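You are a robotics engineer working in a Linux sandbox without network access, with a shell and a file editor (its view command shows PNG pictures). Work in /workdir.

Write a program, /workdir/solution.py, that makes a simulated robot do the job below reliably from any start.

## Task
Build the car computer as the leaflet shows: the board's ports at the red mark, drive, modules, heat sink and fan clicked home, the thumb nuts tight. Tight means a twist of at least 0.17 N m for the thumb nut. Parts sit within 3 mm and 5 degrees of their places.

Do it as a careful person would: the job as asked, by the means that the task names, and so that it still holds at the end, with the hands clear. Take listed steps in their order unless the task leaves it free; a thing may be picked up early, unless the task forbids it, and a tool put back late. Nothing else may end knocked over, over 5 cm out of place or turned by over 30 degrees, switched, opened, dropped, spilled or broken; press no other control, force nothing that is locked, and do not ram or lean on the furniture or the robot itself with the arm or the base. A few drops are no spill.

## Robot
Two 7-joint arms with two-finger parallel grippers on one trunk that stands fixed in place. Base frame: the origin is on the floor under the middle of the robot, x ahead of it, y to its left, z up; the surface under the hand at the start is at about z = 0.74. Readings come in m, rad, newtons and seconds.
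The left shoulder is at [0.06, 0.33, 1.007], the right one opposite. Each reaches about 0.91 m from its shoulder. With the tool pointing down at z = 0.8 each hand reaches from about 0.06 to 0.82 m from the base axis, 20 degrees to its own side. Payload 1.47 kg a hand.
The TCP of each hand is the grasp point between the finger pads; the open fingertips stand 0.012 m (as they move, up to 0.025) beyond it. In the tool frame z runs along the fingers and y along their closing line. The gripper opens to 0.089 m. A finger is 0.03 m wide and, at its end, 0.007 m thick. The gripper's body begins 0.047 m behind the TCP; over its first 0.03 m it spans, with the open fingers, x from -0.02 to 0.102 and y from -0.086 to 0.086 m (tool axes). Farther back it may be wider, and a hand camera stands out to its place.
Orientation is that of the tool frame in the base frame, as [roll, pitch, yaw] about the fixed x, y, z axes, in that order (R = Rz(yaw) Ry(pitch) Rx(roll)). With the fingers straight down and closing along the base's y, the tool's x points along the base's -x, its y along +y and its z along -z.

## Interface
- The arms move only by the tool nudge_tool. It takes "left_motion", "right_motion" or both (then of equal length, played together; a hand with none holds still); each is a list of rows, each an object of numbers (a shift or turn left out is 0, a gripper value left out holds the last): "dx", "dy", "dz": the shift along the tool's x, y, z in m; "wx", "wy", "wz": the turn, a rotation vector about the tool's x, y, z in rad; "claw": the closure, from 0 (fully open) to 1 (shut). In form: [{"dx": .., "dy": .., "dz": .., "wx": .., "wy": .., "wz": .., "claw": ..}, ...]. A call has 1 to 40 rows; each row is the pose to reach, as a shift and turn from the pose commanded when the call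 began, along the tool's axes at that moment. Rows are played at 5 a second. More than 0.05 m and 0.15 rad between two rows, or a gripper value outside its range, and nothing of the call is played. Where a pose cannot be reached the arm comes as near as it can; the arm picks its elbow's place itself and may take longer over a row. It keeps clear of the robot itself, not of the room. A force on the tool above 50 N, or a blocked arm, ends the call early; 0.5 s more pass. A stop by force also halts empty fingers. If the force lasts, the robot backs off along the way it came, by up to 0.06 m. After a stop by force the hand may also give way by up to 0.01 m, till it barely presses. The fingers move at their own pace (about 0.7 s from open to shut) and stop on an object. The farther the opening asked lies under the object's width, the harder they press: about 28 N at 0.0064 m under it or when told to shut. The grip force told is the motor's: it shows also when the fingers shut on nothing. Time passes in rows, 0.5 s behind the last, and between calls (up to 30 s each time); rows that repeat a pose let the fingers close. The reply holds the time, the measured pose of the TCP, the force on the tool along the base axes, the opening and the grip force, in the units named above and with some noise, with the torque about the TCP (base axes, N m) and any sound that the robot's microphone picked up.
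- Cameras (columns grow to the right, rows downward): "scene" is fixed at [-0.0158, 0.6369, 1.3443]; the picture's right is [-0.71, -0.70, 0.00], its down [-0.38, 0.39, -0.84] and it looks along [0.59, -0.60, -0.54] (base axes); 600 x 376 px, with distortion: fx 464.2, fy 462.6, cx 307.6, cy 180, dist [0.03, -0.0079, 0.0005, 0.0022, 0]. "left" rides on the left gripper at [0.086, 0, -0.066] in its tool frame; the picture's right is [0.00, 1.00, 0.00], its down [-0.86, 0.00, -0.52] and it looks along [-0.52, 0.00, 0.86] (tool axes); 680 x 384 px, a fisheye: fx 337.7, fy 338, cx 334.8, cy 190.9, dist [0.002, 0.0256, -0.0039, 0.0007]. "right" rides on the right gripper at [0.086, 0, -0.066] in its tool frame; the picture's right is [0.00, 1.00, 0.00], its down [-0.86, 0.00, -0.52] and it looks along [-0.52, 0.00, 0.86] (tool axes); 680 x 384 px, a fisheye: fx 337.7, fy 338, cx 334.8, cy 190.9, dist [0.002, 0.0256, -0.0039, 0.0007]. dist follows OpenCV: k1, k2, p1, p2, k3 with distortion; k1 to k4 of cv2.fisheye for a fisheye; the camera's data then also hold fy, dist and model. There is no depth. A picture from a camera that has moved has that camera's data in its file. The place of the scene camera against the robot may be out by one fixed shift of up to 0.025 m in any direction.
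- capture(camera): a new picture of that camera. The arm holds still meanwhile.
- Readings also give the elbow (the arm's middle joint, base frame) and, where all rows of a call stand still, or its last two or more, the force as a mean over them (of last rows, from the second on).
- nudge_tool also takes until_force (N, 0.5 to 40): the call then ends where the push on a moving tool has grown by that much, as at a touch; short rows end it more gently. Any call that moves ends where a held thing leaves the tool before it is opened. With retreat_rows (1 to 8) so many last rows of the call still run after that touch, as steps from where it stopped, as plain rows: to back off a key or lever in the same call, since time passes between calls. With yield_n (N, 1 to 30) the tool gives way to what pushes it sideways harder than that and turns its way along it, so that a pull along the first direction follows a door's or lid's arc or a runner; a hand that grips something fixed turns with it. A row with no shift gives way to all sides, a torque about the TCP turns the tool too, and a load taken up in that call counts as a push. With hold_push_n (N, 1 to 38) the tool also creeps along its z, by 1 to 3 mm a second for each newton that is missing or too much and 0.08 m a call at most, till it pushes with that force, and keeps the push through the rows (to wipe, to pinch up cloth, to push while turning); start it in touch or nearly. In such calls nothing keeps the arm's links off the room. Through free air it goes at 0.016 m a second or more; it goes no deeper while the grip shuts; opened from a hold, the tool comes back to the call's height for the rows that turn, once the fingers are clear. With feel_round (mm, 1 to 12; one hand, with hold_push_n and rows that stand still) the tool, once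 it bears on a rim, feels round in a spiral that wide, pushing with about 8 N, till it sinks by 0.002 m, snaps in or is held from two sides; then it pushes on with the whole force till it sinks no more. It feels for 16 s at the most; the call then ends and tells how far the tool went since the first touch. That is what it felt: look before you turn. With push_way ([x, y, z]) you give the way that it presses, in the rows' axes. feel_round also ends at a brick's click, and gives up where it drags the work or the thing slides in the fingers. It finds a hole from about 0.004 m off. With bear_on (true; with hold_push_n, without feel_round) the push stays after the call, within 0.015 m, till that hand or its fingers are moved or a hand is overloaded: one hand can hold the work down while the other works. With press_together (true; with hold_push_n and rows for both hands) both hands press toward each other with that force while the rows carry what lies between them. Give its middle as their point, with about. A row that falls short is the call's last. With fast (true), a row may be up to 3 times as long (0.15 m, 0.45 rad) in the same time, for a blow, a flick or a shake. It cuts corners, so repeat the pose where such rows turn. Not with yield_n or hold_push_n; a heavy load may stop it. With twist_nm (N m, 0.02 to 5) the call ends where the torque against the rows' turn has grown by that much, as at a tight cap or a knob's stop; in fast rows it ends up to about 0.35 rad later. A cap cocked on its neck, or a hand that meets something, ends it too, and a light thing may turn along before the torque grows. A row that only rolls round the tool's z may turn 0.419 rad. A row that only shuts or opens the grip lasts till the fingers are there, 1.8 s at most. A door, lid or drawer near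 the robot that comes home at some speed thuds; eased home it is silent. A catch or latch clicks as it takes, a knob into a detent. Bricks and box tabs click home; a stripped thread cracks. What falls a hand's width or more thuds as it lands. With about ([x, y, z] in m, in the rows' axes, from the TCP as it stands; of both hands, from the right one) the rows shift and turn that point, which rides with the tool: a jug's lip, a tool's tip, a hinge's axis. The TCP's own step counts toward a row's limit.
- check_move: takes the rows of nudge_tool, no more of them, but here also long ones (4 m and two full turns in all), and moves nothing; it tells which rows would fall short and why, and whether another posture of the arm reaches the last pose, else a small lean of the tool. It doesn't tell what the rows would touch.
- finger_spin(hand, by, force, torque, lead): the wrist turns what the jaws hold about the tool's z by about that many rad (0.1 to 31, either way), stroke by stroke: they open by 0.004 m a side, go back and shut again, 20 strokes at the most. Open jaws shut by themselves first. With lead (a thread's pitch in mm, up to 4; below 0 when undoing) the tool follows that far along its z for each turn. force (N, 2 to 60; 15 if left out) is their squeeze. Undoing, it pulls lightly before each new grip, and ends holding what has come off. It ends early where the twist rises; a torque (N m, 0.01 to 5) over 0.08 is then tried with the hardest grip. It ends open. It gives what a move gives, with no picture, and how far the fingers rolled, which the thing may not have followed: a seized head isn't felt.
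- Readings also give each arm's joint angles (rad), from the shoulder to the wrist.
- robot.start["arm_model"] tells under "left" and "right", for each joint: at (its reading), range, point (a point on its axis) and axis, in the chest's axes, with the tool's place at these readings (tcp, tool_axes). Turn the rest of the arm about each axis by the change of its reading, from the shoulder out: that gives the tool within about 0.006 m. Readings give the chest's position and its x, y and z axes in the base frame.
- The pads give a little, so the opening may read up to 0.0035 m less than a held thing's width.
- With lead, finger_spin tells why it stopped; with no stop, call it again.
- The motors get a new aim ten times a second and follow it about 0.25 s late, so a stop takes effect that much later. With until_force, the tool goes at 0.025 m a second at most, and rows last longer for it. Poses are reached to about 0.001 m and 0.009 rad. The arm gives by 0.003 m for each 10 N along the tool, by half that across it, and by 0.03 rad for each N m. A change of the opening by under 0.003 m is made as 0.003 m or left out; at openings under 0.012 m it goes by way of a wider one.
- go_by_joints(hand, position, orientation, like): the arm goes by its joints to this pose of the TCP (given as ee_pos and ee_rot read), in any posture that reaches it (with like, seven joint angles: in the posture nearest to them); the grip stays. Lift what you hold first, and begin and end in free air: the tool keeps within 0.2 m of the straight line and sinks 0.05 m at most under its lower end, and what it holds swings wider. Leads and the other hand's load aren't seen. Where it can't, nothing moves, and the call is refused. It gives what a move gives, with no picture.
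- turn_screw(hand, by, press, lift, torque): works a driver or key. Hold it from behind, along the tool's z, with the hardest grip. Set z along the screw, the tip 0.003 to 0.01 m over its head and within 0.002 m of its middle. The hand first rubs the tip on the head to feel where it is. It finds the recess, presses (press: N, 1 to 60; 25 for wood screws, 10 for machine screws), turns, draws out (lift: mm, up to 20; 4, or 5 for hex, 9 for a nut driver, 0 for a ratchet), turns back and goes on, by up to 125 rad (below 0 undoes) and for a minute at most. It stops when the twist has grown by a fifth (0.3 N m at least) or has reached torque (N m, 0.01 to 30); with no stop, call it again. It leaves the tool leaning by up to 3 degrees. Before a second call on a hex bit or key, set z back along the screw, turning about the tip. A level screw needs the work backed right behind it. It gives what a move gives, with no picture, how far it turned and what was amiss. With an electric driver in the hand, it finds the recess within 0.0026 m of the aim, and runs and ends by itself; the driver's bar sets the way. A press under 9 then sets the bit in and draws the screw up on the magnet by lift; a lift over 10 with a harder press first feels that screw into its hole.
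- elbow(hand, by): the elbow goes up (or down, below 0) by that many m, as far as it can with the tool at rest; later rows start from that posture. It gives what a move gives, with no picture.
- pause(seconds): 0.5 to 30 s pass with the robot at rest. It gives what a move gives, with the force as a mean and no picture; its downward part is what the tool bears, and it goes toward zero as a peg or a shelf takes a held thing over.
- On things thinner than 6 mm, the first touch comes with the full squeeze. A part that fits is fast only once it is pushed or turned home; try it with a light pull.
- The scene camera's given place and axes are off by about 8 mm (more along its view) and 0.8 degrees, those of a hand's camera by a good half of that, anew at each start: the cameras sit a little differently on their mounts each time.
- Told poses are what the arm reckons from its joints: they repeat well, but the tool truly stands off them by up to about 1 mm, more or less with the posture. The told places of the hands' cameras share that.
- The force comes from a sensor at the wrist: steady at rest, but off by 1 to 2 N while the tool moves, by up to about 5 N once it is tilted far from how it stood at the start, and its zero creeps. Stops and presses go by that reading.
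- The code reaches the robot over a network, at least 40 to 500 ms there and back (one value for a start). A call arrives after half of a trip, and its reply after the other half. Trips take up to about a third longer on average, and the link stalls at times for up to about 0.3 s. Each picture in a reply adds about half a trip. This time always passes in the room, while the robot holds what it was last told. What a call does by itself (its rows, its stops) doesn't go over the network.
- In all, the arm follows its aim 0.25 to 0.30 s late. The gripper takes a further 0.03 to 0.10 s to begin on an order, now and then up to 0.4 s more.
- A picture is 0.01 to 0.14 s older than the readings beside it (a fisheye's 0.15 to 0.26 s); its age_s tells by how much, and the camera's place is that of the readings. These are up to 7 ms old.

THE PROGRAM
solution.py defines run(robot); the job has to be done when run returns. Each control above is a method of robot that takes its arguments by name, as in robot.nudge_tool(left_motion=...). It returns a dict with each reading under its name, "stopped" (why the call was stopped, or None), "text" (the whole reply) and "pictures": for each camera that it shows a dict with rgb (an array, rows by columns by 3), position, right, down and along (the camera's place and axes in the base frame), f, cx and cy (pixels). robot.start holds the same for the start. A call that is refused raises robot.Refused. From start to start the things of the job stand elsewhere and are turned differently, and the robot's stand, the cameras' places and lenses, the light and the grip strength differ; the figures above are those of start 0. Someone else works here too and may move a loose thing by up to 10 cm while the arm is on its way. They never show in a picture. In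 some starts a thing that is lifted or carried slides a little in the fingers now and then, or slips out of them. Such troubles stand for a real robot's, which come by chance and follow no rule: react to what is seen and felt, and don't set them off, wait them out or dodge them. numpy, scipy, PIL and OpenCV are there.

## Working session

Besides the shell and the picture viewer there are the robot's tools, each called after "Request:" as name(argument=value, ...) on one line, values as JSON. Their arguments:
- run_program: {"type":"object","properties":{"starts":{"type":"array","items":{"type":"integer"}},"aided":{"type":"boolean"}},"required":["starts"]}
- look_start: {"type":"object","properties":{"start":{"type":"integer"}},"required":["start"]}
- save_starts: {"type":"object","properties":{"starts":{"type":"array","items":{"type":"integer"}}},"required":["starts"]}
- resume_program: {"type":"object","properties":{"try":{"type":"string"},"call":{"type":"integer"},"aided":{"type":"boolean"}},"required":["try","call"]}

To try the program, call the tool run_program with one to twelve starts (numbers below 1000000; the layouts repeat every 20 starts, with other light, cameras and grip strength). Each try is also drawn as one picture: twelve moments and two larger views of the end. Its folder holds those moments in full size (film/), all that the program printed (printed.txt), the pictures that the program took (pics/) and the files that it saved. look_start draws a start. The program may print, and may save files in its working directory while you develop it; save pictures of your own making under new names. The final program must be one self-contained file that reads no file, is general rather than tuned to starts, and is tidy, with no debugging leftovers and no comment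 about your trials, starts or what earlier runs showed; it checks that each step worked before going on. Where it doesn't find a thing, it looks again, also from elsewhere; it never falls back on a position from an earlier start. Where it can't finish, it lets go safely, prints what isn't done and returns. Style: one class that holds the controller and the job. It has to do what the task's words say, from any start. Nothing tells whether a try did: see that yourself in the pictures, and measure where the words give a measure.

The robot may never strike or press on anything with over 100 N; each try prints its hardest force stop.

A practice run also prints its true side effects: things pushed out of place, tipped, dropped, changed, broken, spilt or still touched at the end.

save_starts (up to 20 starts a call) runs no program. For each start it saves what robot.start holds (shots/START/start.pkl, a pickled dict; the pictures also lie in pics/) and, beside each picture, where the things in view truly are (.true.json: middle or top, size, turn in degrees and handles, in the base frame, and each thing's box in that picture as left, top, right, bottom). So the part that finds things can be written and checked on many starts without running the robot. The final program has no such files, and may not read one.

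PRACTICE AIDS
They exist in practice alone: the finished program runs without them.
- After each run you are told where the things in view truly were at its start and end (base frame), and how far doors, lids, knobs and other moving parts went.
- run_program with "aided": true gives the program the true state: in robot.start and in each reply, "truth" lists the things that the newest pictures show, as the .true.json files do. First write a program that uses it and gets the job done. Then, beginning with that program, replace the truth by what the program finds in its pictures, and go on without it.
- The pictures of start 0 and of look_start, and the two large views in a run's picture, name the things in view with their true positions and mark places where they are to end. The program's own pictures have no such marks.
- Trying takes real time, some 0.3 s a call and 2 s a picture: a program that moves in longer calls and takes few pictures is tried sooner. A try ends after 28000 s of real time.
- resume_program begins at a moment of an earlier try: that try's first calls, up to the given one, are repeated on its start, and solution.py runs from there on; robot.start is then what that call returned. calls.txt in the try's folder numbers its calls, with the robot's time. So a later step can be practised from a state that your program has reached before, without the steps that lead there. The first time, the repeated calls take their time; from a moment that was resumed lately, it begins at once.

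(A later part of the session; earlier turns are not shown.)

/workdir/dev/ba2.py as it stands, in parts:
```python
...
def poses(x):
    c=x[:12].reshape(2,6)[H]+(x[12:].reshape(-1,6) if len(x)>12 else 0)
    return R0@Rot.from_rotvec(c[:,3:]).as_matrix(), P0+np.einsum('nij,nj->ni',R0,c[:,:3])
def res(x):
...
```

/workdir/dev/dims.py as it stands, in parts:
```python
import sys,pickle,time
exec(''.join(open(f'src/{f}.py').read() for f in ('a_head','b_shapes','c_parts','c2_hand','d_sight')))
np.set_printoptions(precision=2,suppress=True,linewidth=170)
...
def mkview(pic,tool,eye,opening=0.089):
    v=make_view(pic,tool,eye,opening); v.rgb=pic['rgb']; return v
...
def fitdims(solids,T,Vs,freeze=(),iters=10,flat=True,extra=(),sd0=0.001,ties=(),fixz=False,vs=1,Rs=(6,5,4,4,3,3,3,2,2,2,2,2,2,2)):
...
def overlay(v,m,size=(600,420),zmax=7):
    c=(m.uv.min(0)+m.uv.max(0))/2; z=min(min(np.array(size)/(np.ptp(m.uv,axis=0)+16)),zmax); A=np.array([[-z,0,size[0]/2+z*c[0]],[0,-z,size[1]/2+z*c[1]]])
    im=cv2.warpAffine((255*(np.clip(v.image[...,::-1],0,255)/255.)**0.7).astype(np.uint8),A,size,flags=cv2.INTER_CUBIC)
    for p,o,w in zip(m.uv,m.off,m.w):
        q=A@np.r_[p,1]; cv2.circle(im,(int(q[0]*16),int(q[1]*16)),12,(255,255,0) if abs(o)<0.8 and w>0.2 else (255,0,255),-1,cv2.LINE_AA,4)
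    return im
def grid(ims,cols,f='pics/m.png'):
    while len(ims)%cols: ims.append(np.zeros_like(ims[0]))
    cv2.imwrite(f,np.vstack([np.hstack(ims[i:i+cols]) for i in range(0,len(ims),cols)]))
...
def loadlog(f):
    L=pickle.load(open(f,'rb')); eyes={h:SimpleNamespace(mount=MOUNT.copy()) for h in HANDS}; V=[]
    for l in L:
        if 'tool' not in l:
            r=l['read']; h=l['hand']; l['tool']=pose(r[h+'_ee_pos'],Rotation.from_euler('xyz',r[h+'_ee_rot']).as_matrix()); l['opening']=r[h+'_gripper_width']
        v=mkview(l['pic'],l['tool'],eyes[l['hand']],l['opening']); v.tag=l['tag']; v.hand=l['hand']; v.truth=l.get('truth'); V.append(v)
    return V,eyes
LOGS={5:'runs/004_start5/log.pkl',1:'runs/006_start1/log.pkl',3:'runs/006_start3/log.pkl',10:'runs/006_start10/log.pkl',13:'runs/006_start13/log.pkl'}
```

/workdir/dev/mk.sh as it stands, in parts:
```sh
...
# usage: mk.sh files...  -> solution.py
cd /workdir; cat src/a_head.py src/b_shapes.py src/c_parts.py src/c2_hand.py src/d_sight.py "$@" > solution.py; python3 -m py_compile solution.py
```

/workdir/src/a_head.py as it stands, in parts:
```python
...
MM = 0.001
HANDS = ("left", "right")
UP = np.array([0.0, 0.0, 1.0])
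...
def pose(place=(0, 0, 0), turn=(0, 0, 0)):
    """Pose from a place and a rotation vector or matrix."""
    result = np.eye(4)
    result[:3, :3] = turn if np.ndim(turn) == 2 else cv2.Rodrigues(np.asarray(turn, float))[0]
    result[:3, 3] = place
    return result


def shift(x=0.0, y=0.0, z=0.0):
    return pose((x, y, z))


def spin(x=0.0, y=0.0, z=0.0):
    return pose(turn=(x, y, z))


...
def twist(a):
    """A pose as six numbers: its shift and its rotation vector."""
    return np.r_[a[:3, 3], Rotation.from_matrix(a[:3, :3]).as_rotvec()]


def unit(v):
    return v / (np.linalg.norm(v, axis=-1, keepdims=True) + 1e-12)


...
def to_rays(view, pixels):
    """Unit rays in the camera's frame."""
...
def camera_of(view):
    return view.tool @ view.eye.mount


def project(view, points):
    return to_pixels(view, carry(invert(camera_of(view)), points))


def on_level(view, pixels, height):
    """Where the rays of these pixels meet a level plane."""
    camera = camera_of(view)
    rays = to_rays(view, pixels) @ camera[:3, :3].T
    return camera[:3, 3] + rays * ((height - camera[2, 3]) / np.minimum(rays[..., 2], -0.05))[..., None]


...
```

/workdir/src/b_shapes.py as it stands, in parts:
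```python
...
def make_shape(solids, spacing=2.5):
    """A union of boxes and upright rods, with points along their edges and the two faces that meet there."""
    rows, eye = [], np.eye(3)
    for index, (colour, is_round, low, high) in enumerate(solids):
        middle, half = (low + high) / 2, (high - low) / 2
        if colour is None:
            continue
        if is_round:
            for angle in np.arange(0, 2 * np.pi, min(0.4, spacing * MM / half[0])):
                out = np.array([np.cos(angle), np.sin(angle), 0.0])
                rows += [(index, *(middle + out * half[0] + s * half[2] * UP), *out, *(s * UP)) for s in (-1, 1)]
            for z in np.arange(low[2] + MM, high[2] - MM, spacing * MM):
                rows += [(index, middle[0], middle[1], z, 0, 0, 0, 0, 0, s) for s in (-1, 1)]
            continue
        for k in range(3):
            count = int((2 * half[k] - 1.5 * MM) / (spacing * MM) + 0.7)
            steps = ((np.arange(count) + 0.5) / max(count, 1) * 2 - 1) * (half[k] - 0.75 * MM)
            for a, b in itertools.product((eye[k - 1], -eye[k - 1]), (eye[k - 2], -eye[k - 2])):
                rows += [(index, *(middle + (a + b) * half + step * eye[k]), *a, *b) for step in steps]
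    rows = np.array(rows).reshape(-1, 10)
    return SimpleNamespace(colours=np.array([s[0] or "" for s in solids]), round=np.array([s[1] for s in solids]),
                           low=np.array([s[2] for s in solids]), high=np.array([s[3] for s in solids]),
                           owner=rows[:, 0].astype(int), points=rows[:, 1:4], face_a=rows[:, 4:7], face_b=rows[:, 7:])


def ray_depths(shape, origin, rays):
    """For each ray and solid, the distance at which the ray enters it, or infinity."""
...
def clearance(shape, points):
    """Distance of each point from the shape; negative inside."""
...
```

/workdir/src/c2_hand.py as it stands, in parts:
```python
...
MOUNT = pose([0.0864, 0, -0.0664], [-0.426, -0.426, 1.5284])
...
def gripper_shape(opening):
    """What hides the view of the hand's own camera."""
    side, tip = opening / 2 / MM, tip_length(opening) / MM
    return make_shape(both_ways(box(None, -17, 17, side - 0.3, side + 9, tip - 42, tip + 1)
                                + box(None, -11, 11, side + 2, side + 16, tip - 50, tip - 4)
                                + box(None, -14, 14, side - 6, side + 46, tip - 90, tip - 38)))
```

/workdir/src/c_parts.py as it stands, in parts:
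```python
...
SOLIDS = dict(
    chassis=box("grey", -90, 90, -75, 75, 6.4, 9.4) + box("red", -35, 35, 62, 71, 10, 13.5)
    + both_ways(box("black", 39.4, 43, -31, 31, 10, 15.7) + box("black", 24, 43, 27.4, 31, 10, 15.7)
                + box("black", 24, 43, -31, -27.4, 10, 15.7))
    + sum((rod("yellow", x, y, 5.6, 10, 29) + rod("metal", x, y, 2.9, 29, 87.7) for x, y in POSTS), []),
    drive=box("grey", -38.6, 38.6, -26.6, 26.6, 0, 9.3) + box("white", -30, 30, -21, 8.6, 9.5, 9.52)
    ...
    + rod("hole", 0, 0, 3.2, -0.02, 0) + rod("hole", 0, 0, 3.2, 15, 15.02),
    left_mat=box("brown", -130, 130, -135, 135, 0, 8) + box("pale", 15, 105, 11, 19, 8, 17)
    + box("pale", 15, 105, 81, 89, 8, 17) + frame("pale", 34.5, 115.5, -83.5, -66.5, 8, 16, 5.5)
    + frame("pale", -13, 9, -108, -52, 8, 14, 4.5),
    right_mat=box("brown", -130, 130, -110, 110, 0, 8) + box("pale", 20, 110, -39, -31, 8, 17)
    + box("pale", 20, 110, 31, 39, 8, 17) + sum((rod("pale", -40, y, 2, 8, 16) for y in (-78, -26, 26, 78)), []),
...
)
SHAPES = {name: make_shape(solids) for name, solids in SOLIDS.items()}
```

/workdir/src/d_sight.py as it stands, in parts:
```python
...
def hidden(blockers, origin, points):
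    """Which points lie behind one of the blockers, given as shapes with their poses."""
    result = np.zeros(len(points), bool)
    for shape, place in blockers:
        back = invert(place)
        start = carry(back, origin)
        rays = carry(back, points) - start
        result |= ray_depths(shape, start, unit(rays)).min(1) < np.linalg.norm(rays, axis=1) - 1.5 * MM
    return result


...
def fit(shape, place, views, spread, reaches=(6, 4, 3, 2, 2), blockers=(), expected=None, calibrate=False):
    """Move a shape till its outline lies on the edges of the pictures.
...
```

```bash
cd /workdir && cat > src/e_find.py <<'E'


# ---------------------------------------------------------------- finding things by their colours

# A colour is a set of bounds: weights on lightness, redness and blueness against the table's wood, and the least sum.
COOL, WARM, PALE, DEEP, LIGHT, DARK = (0, -1, 1), (0, 1, -1), (0, 1, 1), (0, -1, -1), (0.5, 0, 0), (-0.5, 0, 0)
COLOURS = dict(
    red=[((0, 1, 0.5), 0.33)], green=[(DEEP, 0.18), (COOL, 0.1)], yellow=[(DEEP, 0.2), (WARM, 0.3)],
    blue=[(COOL, 0.75), ((0, 0, 1), 0.42)], grey=[(COOL, 0.28), (WARM, -0.75), (PALE, -0.12)],
    glass=[(COOL, 0.12), (WARM, -0.42), (PALE, -0.12), (DARK, 0.0), (LIGHT, -0.45)],
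    white=[(COOL, 0.15), (WARM, -0.6), (PALE, -0.12), (LIGHT, -0.25)], black=[(DARK, 0.35), (COOL, 0.05)],
    metal=[(COOL, 0.12), (WARM, -0.7), (PALE, -0.15)], chip=[(DARK, 0.42)],
    brown=[(WARM, -0.15), (COOL, -0.4), (DARK, 0.1), ((0, 2, 2), 0.06)], pale=[(WARM, -0.2), (LIGHT, -0.12)],
    wood=[(WARM, -0.15), (COOL, -0.5), (PALE, -0.17), (DEEP, -0.27)])
KEY_COLOUR = dict(chassis="grey", drive="blue", board="green", power="yellow", memory="green", sink="black",
                  fan="blue", spacer="red", cover="glass", nut="yellow", left_mat="brown", right_mat="brown",
                  leaflet="white")
ON_SIDE = [spin(x=np.pi / 2), spin(x=-np.pi / 2)]
RESTS = dict(power=ON_SIDE, memory=[spin(y=np.pi / 2)], spacer=ON_SIDE[:1], nut=[ON_SIDE[0], spin(x=0.8), spin(x=np.pi)],
             fan=ON_SIDE[:1], sink=ON_SIDE[:1] + [spin(y=np.pi / 2)])
WORKSPACE = np.array([[0.15, -0.62], [1.05, 0.68]])


def tones(view):
    logs = np.log(cv2.GaussianBlur(view.image, (0, 0), 0.8) + 8)
    return np.dstack([logs[..., 1], logs[..., 0] - logs[..., 1], logs[..., 2] - logs[..., 1]])


def learn_wood(view):
    """Note how the bare table looks to this camera."""
    tone = tones(view)[::4, ::4].reshape(-1, 3)
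    tone = tone[(np.abs(tone[:, 1] - 0.23) < 0.12) & (np.abs(tone[:, 2] + 0.35) < 0.15)]
    if len(tone) > 2000 or not view.eye.wood:
        view.eye.wood.append(np.median(tone[tone[:, 0] >= np.percentile(tone[:, 0], 60)], axis=0))


def colour_maps(view, colours, blockers):
    """How well each pixel shows each colour; a last layer tells where the view is free."""
    tone = tones(view) - np.median(view.eye.wood, axis=0).astype(np.float32)
    layers = [np.min([np.clip((tone @ np.float32(w) - least) / 0.16 + 0.5, 0, 1) for w, least in COLOURS[c]], axis=0)
              for c in colours]
    rows, columns = tone.shape[:2]
    pixels = np.stack(np.meshgrid(np.arange(2, columns, 4), np.arange(2, rows, 4)), -1)
    camera = camera_of(view)
    rays = to_rays(view, pixels.reshape(-1, 2)) @ camera[:3, :3].T
    covered = hidden([(gripper_shape(view.opening), view.tool), *blockers], camera[:3, 3], camera[:3, 3] + 2 * rays)
    free = cv2.resize((~covered).reshape(pixels.shape[:2]).astype(np.float32), (columns, rows))
    free[[0, -1]] = free[:, [0, -1]] = 0
    return np.dstack([layer * free for layer in layers] + [free])


@functools.lru_cache(maxsize=None)
def probes(kind):
    """Points on a thing's faces with their normals, colours and weights."""
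    shape, random, found = SHAPES[kind], np.random.default_rng(1), {}
    for colour, is_round, low, high in zip(shape.colours, shape.round, shape.low, shape.high):
        half = (high - low) / 2
        areas = np.prod(half) / half
        axis = random.choice(3, 300, p=areas / areas.sum())
        normals = np.eye(3)[axis] * random.choice([-1, 1], (300, 1))
        points = np.where(normals != 0, normals, random.uniform(-0.92, 0.92, (300, 3)))
        if is_round:
            normals[axis < 2] = points[axis < 2] = unit(points[axis < 2] * [1, 1, 0])
            points[axis < 2, 2] = random.uniform(-0.92, 0.92, np.sum(axis < 2))
        keep = np.hypot(*points.T[:2]) < (1.01 if is_round else 2)
        points = (low + high) / 2 + points * half
        keep &= clearance(shape, points + 0.6 * MM * normals) > 0.59 * MM
        keep &= (normals[:, 2] > -0.5) | (kind in RESTS)
        if colour in COLOURS:
            found.setdefault(colour, []).extend(np.c_[points, normals][keep])
    share = {colour: 60 if colour == KEY_COLOUR[kind] else 24 for colour in found}
    rows = np.vstack([random.permutation(found[colour])[:share[colour]] for colour in found])
    layer = np.concatenate([[k] * min(share[colour], len(found[colour])) for k, colour in enumerate(found)])
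    return SimpleNamespace(points=rows[:, :3], normals=rows[:, 3:], layer=layer, colours=list(found),
                           weights=np.array([1.0 + (colour == KEY_COLOUR[kind]) for colour in found]))


def bounds(shape):
    return shape.low.min(0), shape.high.max(0)


def lowest(shape, places):
    """Height of the shape's lowest point in each pose."""
    slope, half = places[..., 2, None, :3], (shape.high - shape.low) / 2
    flat = np.where(shape.round, np.hypot(slope[..., 0], slope[..., 1]) * half[:, 0],
                    np.sum(np.abs(slope[..., :2]) * half[:, :2], -1))
    depth = np.sum(slope * (shape.low + half), -1) - flat - np.abs(slope[..., 2]) * half[:, 2]
    return places[..., 2, 3] + depth.min(-1)


def colour_score(kind, places, views, maps):
    """For each pose, how well the pictures show the thing's colours there, and wood around it."""
    probe, (low, high) = probes(kind), bounds(SHAPES[kind])
    points = probe.points @ places[:, :3, :3].transpose(0, 2, 1) + places[:, None, :3, 3]
    normals = probe.normals @ places[:, :3, :3].transpose(0, 2, 1)
    angles = np.arange(12) * np.pi / 6
    ring = np.c_[np.cos(angles), np.sin(angles), 0 * angles] * (np.linalg.norm(high - low) / 2 + 6 * MM)
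    middles = places[:, :3, :3] @ ((low + high) / 2) + places[:, :3, 3]
    middles[:, 2] = lowest(SHAPES[kind], places)
    points = np.concatenate([points, middles[:, None] + ring], 1).astype(np.float32)
    normals = np.concatenate([normals, np.broadcast_to(UP, (len(places), 12, 3))], 1)
    layer = np.r_[probe.layer, [len(probe.colours)] * 12]
    shown = seen = 0
    for view, layers in zip(views, maps):
        facing = np.clip(3 * np.sum(normals * unit(camera_of(view)[:3, 3] - points), -1), 0, 1)
        column, row = np.clip(np.rint(project(view, points)), 0, np.array(layers.shape[1::-1]) - 1).astype(int).T
        shown, seen = shown + facing * layers[row.T, column.T, layer], seen + facing * layers[row.T, column.T, -1]
    groups = np.eye(len(probe.colours) + 1)[layer]
    share = (shown @ groups) / (seen @ groups + 0.04 * len(views) * groups.sum(0))
    key = share[:, probe.colours.index(KEY_COLOUR[kind])]
    return share[:, :-1] @ probe.weights / probe.weights.sum() * (0.6 + 0.4 * share[:, -1]) * np.minimum(1, 4 * key)


def jiggle(places, pivot, scale, random):
    """Copies of the poses, shifted and turned at random about a point of the thing."""
    steps = random.normal(size=(len(places), 6)) * scale
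    moved = places.copy()
    moved[:, :3, :3] = Rotation.from_rotvec(steps[:, 3:]).as_matrix() @ places[:, :3, :3]
    moved[:, :3, 3] += steps[:, :3] + (places - moved)[:, :3, :3] @ pivot
    return moved


def propose(kind, views, table, blockers, near=None, radius=0.0, height=0.02):
    """Likely poses of a thing, the best first, whose foot is at most that high over the table."""
    shape, probe, random = SHAPES[kind], probes(kind), np.random.default_rng(2)
    maps = [colour_maps(view, probe.colours + ["wood"], blockers) for view in views]
    key, (low, high) = probe.colours.index(KEY_COLOUR[kind]), bounds(shape)
    pivot, size = (low + high) / 2, np.linalg.norm(high - low)
    rests = np.array([spin(y=-LEAFLET_SLOPE)] if kind == "leaflet" else [np.eye(4)] * 2 + RESTS.get(kind, []))
    fixed = kind in ("chassis", "leaflet", "left_mat", "right_mat")

    def score(places):
        foot, middle = lowest(shape, places) - table, places[:, :3, :3] @ pivot + places[:, :3, 3]
        fits = np.all((middle[:, :2] > WORKSPACE[0]) & (middle[:, :2] < WORKSPACE[1]), 1)
        if near is not None:
            fits &= np.linalg.norm(middle[:, :2] - near[:2], axis=1) < radius
        afloat = np.maximum(-0.002 - foot, 0) + np.maximum(foot - height, 0)
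        return colour_score(kind, places, views, maps) * fits - 20 * afloat

    seeds = []
    for view, layers in zip(views, maps):
        pixels = np.argwhere(layers[..., key] > 0.6)[:, ::-1]
        spots = on_level(view, pixels, table + 0.02)[:, :2]
        keep = np.all((spots > WORKSPACE[0]) & (spots < WORKSPACE[1]), 1)
        if near is not None:
            keep &= np.linalg.norm(spots - near[:2], axis=1) < radius + size / 2 + height
        if keep.sum() > 3:
            _, cell, crowd = np.unique(spots[keep] // size @ [1, 1000], return_inverse=True, return_counts=True)
            odds, count = 1 / np.maximum(crowd[cell], 20), 4000 // len(views)
            places = jiggle(rests[random.integers(len(rests), size=count)], pivot, [0, 0, 0, 0, 0, 100], random)
            places[:, 2, 3] += table - lowest(shape, places) + (not fixed) * random.uniform(0, height, count)
            anchors = np.einsum("nij,nj->ni", places[:, :3, :3], random.choice(probe.points[probe.layer == key], count))
            chosen = random.choice(pixels[keep], count, p=odds / odds.sum())
            places[:, :3, 3] = on_level(view, chosen, places[:, 2, 3] + anchors[:, 2]) - anchors
            seeds.append(places)
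    if not seeds:
        return []
    places = np.concatenate(seeds)
    scores = score(places)
    scale = np.array([0.1 * size, 0.1 * size, 0.004 * (not fixed), 0.12 * (not fixed), 0.12 * (not fixed), 0.25])
    for shrink, count in zip((1, 0.7, 0.5, 0.4, 0.3, 0.2, 0.15, 0.1), (24, 24, 16, 16, 12, 12, 12, 12)):
        best = distinct(places, scores, pivot, 0.3 * size, count)
        brood = jiggle(np.repeat(places[best], 60, axis=0), pivot, scale * shrink, random)
        places, scores = np.concatenate([places[best], brood]), np.r_[scores[best], score(brood)]
    return [(places[k], scores[k]) for k in distinct(places, scores, pivot, 0.3 * size, 12) if scores[k] > 0.15]


def distinct(places, scores, pivot, apart, count):
    """Indices of the best poses; of those near one another only a few, and only if they are turned differently."""
    middles, scores, chosen = places[:, :3, :3] @ pivot + places[:, :3, 3], scores.copy(), []
    for _ in range(count):
        k = int(np.argmax(scores))
        close = np.linalg.norm(middles - middles[k], axis=1) < apart
        alike = np.sum(places[:, :3, :3] * places[k, :3, :3], (1, 2)) > 2.5
        scores[close] -= 0.12
        scores[close & alike] = -np.inf
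        chosen.append(k)
    return chosen
E
python3 - <<'E'
s=open('src/c_parts.py').read()
s=s.replace('SHAPES = {','LEAFLET_SLOPE = 1.0\nSHAPES = {')
open('src/c_parts.py','w').write(s)
s=open('src/d_sight.py').read()
s=s.replace('''        result |= ray_depths(shape, start, unit(rays)).min(1) < np.linalg.norm(rays, axis=1) - 1.5 * MM
''','''        far, rays = np.linalg.norm(rays, axis=1), unit(rays)
        middle, radius = shape.middle - start, shape.radius
        near = np.flatnonzero(middle @ middle - np.maximum(rays @ middle, 0) ** 2 < radius ** 2)
        result[near] |= ray_depths(shape, start, rays[near]).min(1) < far[near] - 1.5 * MM
''')
open('src/d_sight.py','w').write(s)
s=open('src/b_shapes.py').read()
s=s.replace('''    return SimpleNamespace(colours=np.array([s[0] or "" for s in solids]), round=np.array([s[1] for s in solids]),
                           low=np.array([s[2] for s in solids]), high=np.array([s[3] for s in solids]),
''','''    colours, is_round, low, high = zip(*solids)
    corners = np.min(low, axis=0), np.max(high, axis=0)
    return SimpleNamespace(colours=np.array([colour or "" for colour in colours]), round=np.array(is_round),
                           low=np.array(low), high=np.array(high), middle=np.mean(corners, axis=0),
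                           radius=np.linalg.norm(corners[1] - corners[0]) / 2,
''')
open('src/b_shapes.py','w').write(s)
s=open('src/e_find.py').read()
s=s.replace('''def bounds(shape):
    return shape.low.min(0), shape.high.max(0)


''','')
s=s.replace("probe, (low, high) = probes(kind), bounds(SHAPES[kind])","shape, probe = SHAPES[kind], probes(kind)")
s=s.replace("(np.linalg.norm(high - low) / 2 + 6 * MM)","(shape.radius + 6 * MM)").replace("places[:, :3, :3] @ ((low + high) / 2) +","places[:, :3, :3] @ shape.middle +").replace("lowest(SHAPES[kind], places)","lowest(shape, places)")
s=s.replace('''    key, (low, high) = probe.colours.index(KEY_COLOUR[kind]), bounds(shape)
    pivot, size = (low + high) / 2, np.linalg.norm(high - low)
''','''    key, pivot, size = probe.colours.index(KEY_COLOUR[kind]), shape.middle, 2 * shape.radius
''')
open('src/e_find.py','w').write(s)
s=open('dev/dims.py').read()
s=s.replace("'d_sight')","'d_sight','e_find')").replace("SimpleNamespace(mount=MOUNT.copy())","SimpleNamespace(mount=MOUNT.copy(),wood=[])").replace("v.truth=l.get('truth'); V.append(v)","v.truth=l.get('truth'); learn_wood(v); V.append(v)")
open('dev/dims.py','w').write(s)
E
cat > /tmp/l1.py <<'E'
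exec(open('dev/dims.py').read())
import json
MT=pickle.load(open('dev/mounts.pkl','rb')); ims=[]
n=1; V,eyes=loadlog(LOGS[n])
for h in HANDS: eyes[h].mount=MT[n,h]
S=pickle.load(open(f'shots/{n}/start.pkl','rb')); Vs=[]
for h in HANDS:
    v=mkview(S['pictures'][h],pose(S[h+'_ee_pos'],Rotation.from_euler('xyz',S[h+'_ee_rot']).as_matrix()),eyes[h],S[h+'_gripper_width']); Vs.append(v)
Vs+=[V[i] for i in (0,1,3,6,13,14,16,19)]
for sl in (0.7,0.85,1.0,1.15):
    r=fit(SHAPES['leaflet'],shift(0.747,0.02,0.74)@spin(y=-sl),Vs,[.01,.01,.01,.01,.2,.05],(20,14,10,6,4,3,2)); print(sl,twist(r.pose),r.match)
T,S_,M=fitdims(SOLIDS['leaflet'],r.pose,Vs,flat=False,sd0=0.01,freeze=[(0,0),(0,2)],ties=[((0,1),(0,4),-1)],Rs=(15,15,15,15,10,10,6,4,3,3)); print(twist(T))
grid([overlay(Vs[i],M[i],(530,400)) for i in (0,1,3,4,7,8) if len(M[i].uv)],3)
E
python3 /tmp/l1.py
```

```text
0.7 [ 0.76  0.02  0.75 -0.   -1.05 -0.01] 0.9938941965365262
0.85 [ 0.76  0.02  0.75 -0.   -1.05 -0.01] 0.9938979385305065
1.0 [ 0.76  0.02  0.75 -0.   -1.05 -0.01] 0.9945649815543517
1.15 [ 0.76  0.02  0.75 -0.   -1.05 -0.01] 0.9945676606864995
pose [753.41  22.79 746.71] -0.67 tilt 60.23 rms 0.25
   white box -0.0 300.0? -210.7 210.7 0.0 -1.1
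[ 0.75  0.02  0.75 -0.   -1.05 -0.01]
```

View /workdir/pics/m.png

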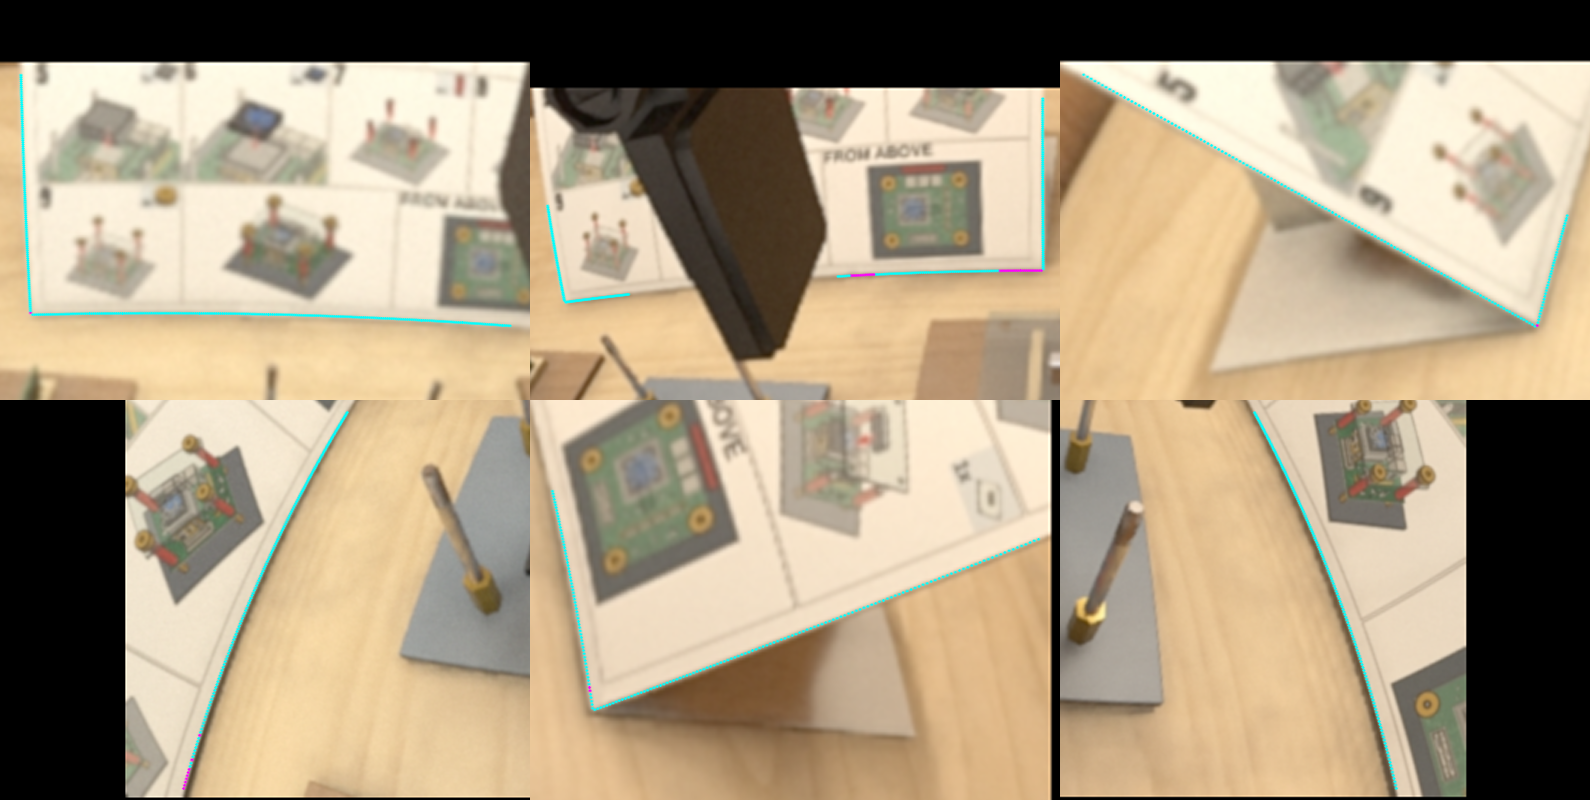

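```bash
cd /workdir && ls -la src dev && wc -l src/* dev/*.py
```

```text
dev:
total 92
drwxr-xr-x 2 agent agent 4096 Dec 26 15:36 .
drwxr-xr-x 9 agent agent 4096 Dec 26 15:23 ..
-rw-r--r-- 1 agent agent 1593 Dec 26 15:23 arm.py
-rw-r--r-- 1 agent agent 2506 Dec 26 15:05 ba.py
-rw-r--r-- 1 agent agent 2726 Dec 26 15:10 ba2.py
-rw-r--r-- 1 agent agent 2494 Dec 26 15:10 ba3.py
-rw-r--r-- 1 agent agent 2022 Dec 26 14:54 base0.py
-rw-r--r-- 1 agent agent 3786 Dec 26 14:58 base1.py
-rw-r--r-- 1 agent agent 1499 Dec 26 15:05 cam0.py
-rw-r--r-- 1 agent agent 2728 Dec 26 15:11 collect.py
-rw-r--r-- 1 agent agent 3273 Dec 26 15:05 corr5.pkl
-rw-r--r-- 1 agent agent 5899 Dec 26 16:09 dims.py
-rw-r--r-- 1 agent agent 2677 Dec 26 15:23 exp1.py
-rw-r--r-- 1 agent agent  540 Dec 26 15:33 exp2.py
-rw-r--r-- 1 agent agent 2746 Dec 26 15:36 exp3.py
-rw-r--r-- 1 agent agent 5854 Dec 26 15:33 exp_base.py
-rw-r--r-- 1 agent agent  972 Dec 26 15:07 kin0.py
-rw-r--r-- 1 agent agent 2181 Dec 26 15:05 meas.py
-rwxr-xr-x 1 agent agent  198 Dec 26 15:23 mk.sh
-rw-r--r-- 1 agent agent  862 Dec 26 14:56 mont.py
-rw-r--r-- 1 agent agent 1793 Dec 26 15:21 mounts.pkl

src:
total 52
drwxr-xr-x 2 agent agent  4096 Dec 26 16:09 .
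drwxr-xr-x 9 agent agent  4096 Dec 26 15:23 ..
-rw-r--r-- 1 agent agent  6925 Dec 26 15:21 a_head.py
-rw-r--r-- 1 agent agent  5437 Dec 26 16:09 b_shapes.py
-rw-r--r-- 1 agent agent  1193 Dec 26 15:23 c2_hand.py
-rw-r--r-- 1 agent agent  2600 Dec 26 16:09 c_parts.py
-rw-r--r-- 1 agent agent  7383 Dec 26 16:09 d_sight.py
-rw-r--r-- 1 agent agent 10463 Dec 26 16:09 e_find.py
  181 src/a_head.py
  100 src/b_shapes.py
   24 src/c2_hand.py
   36 src/c_parts.py
  123 src/d_sight.py
  173 src/e_find.py
    2 dev/arm.py
   47 dev/ba.py
   46 dev/ba2.py
   46 dev/ba3.py
   43 dev/base0.py
   71 dev/base1.py
   26 dev/cam0.py
   50 dev/collect.py
   78 dev/dims.py
   43 dev/exp1.py
   14 dev/exp2.py
   43 dev/exp3.py
   87 dev/exp_base.py
   19 dev/kin0.py
   33 dev/meas.py
   18 dev/mont.py
 1303 total
```

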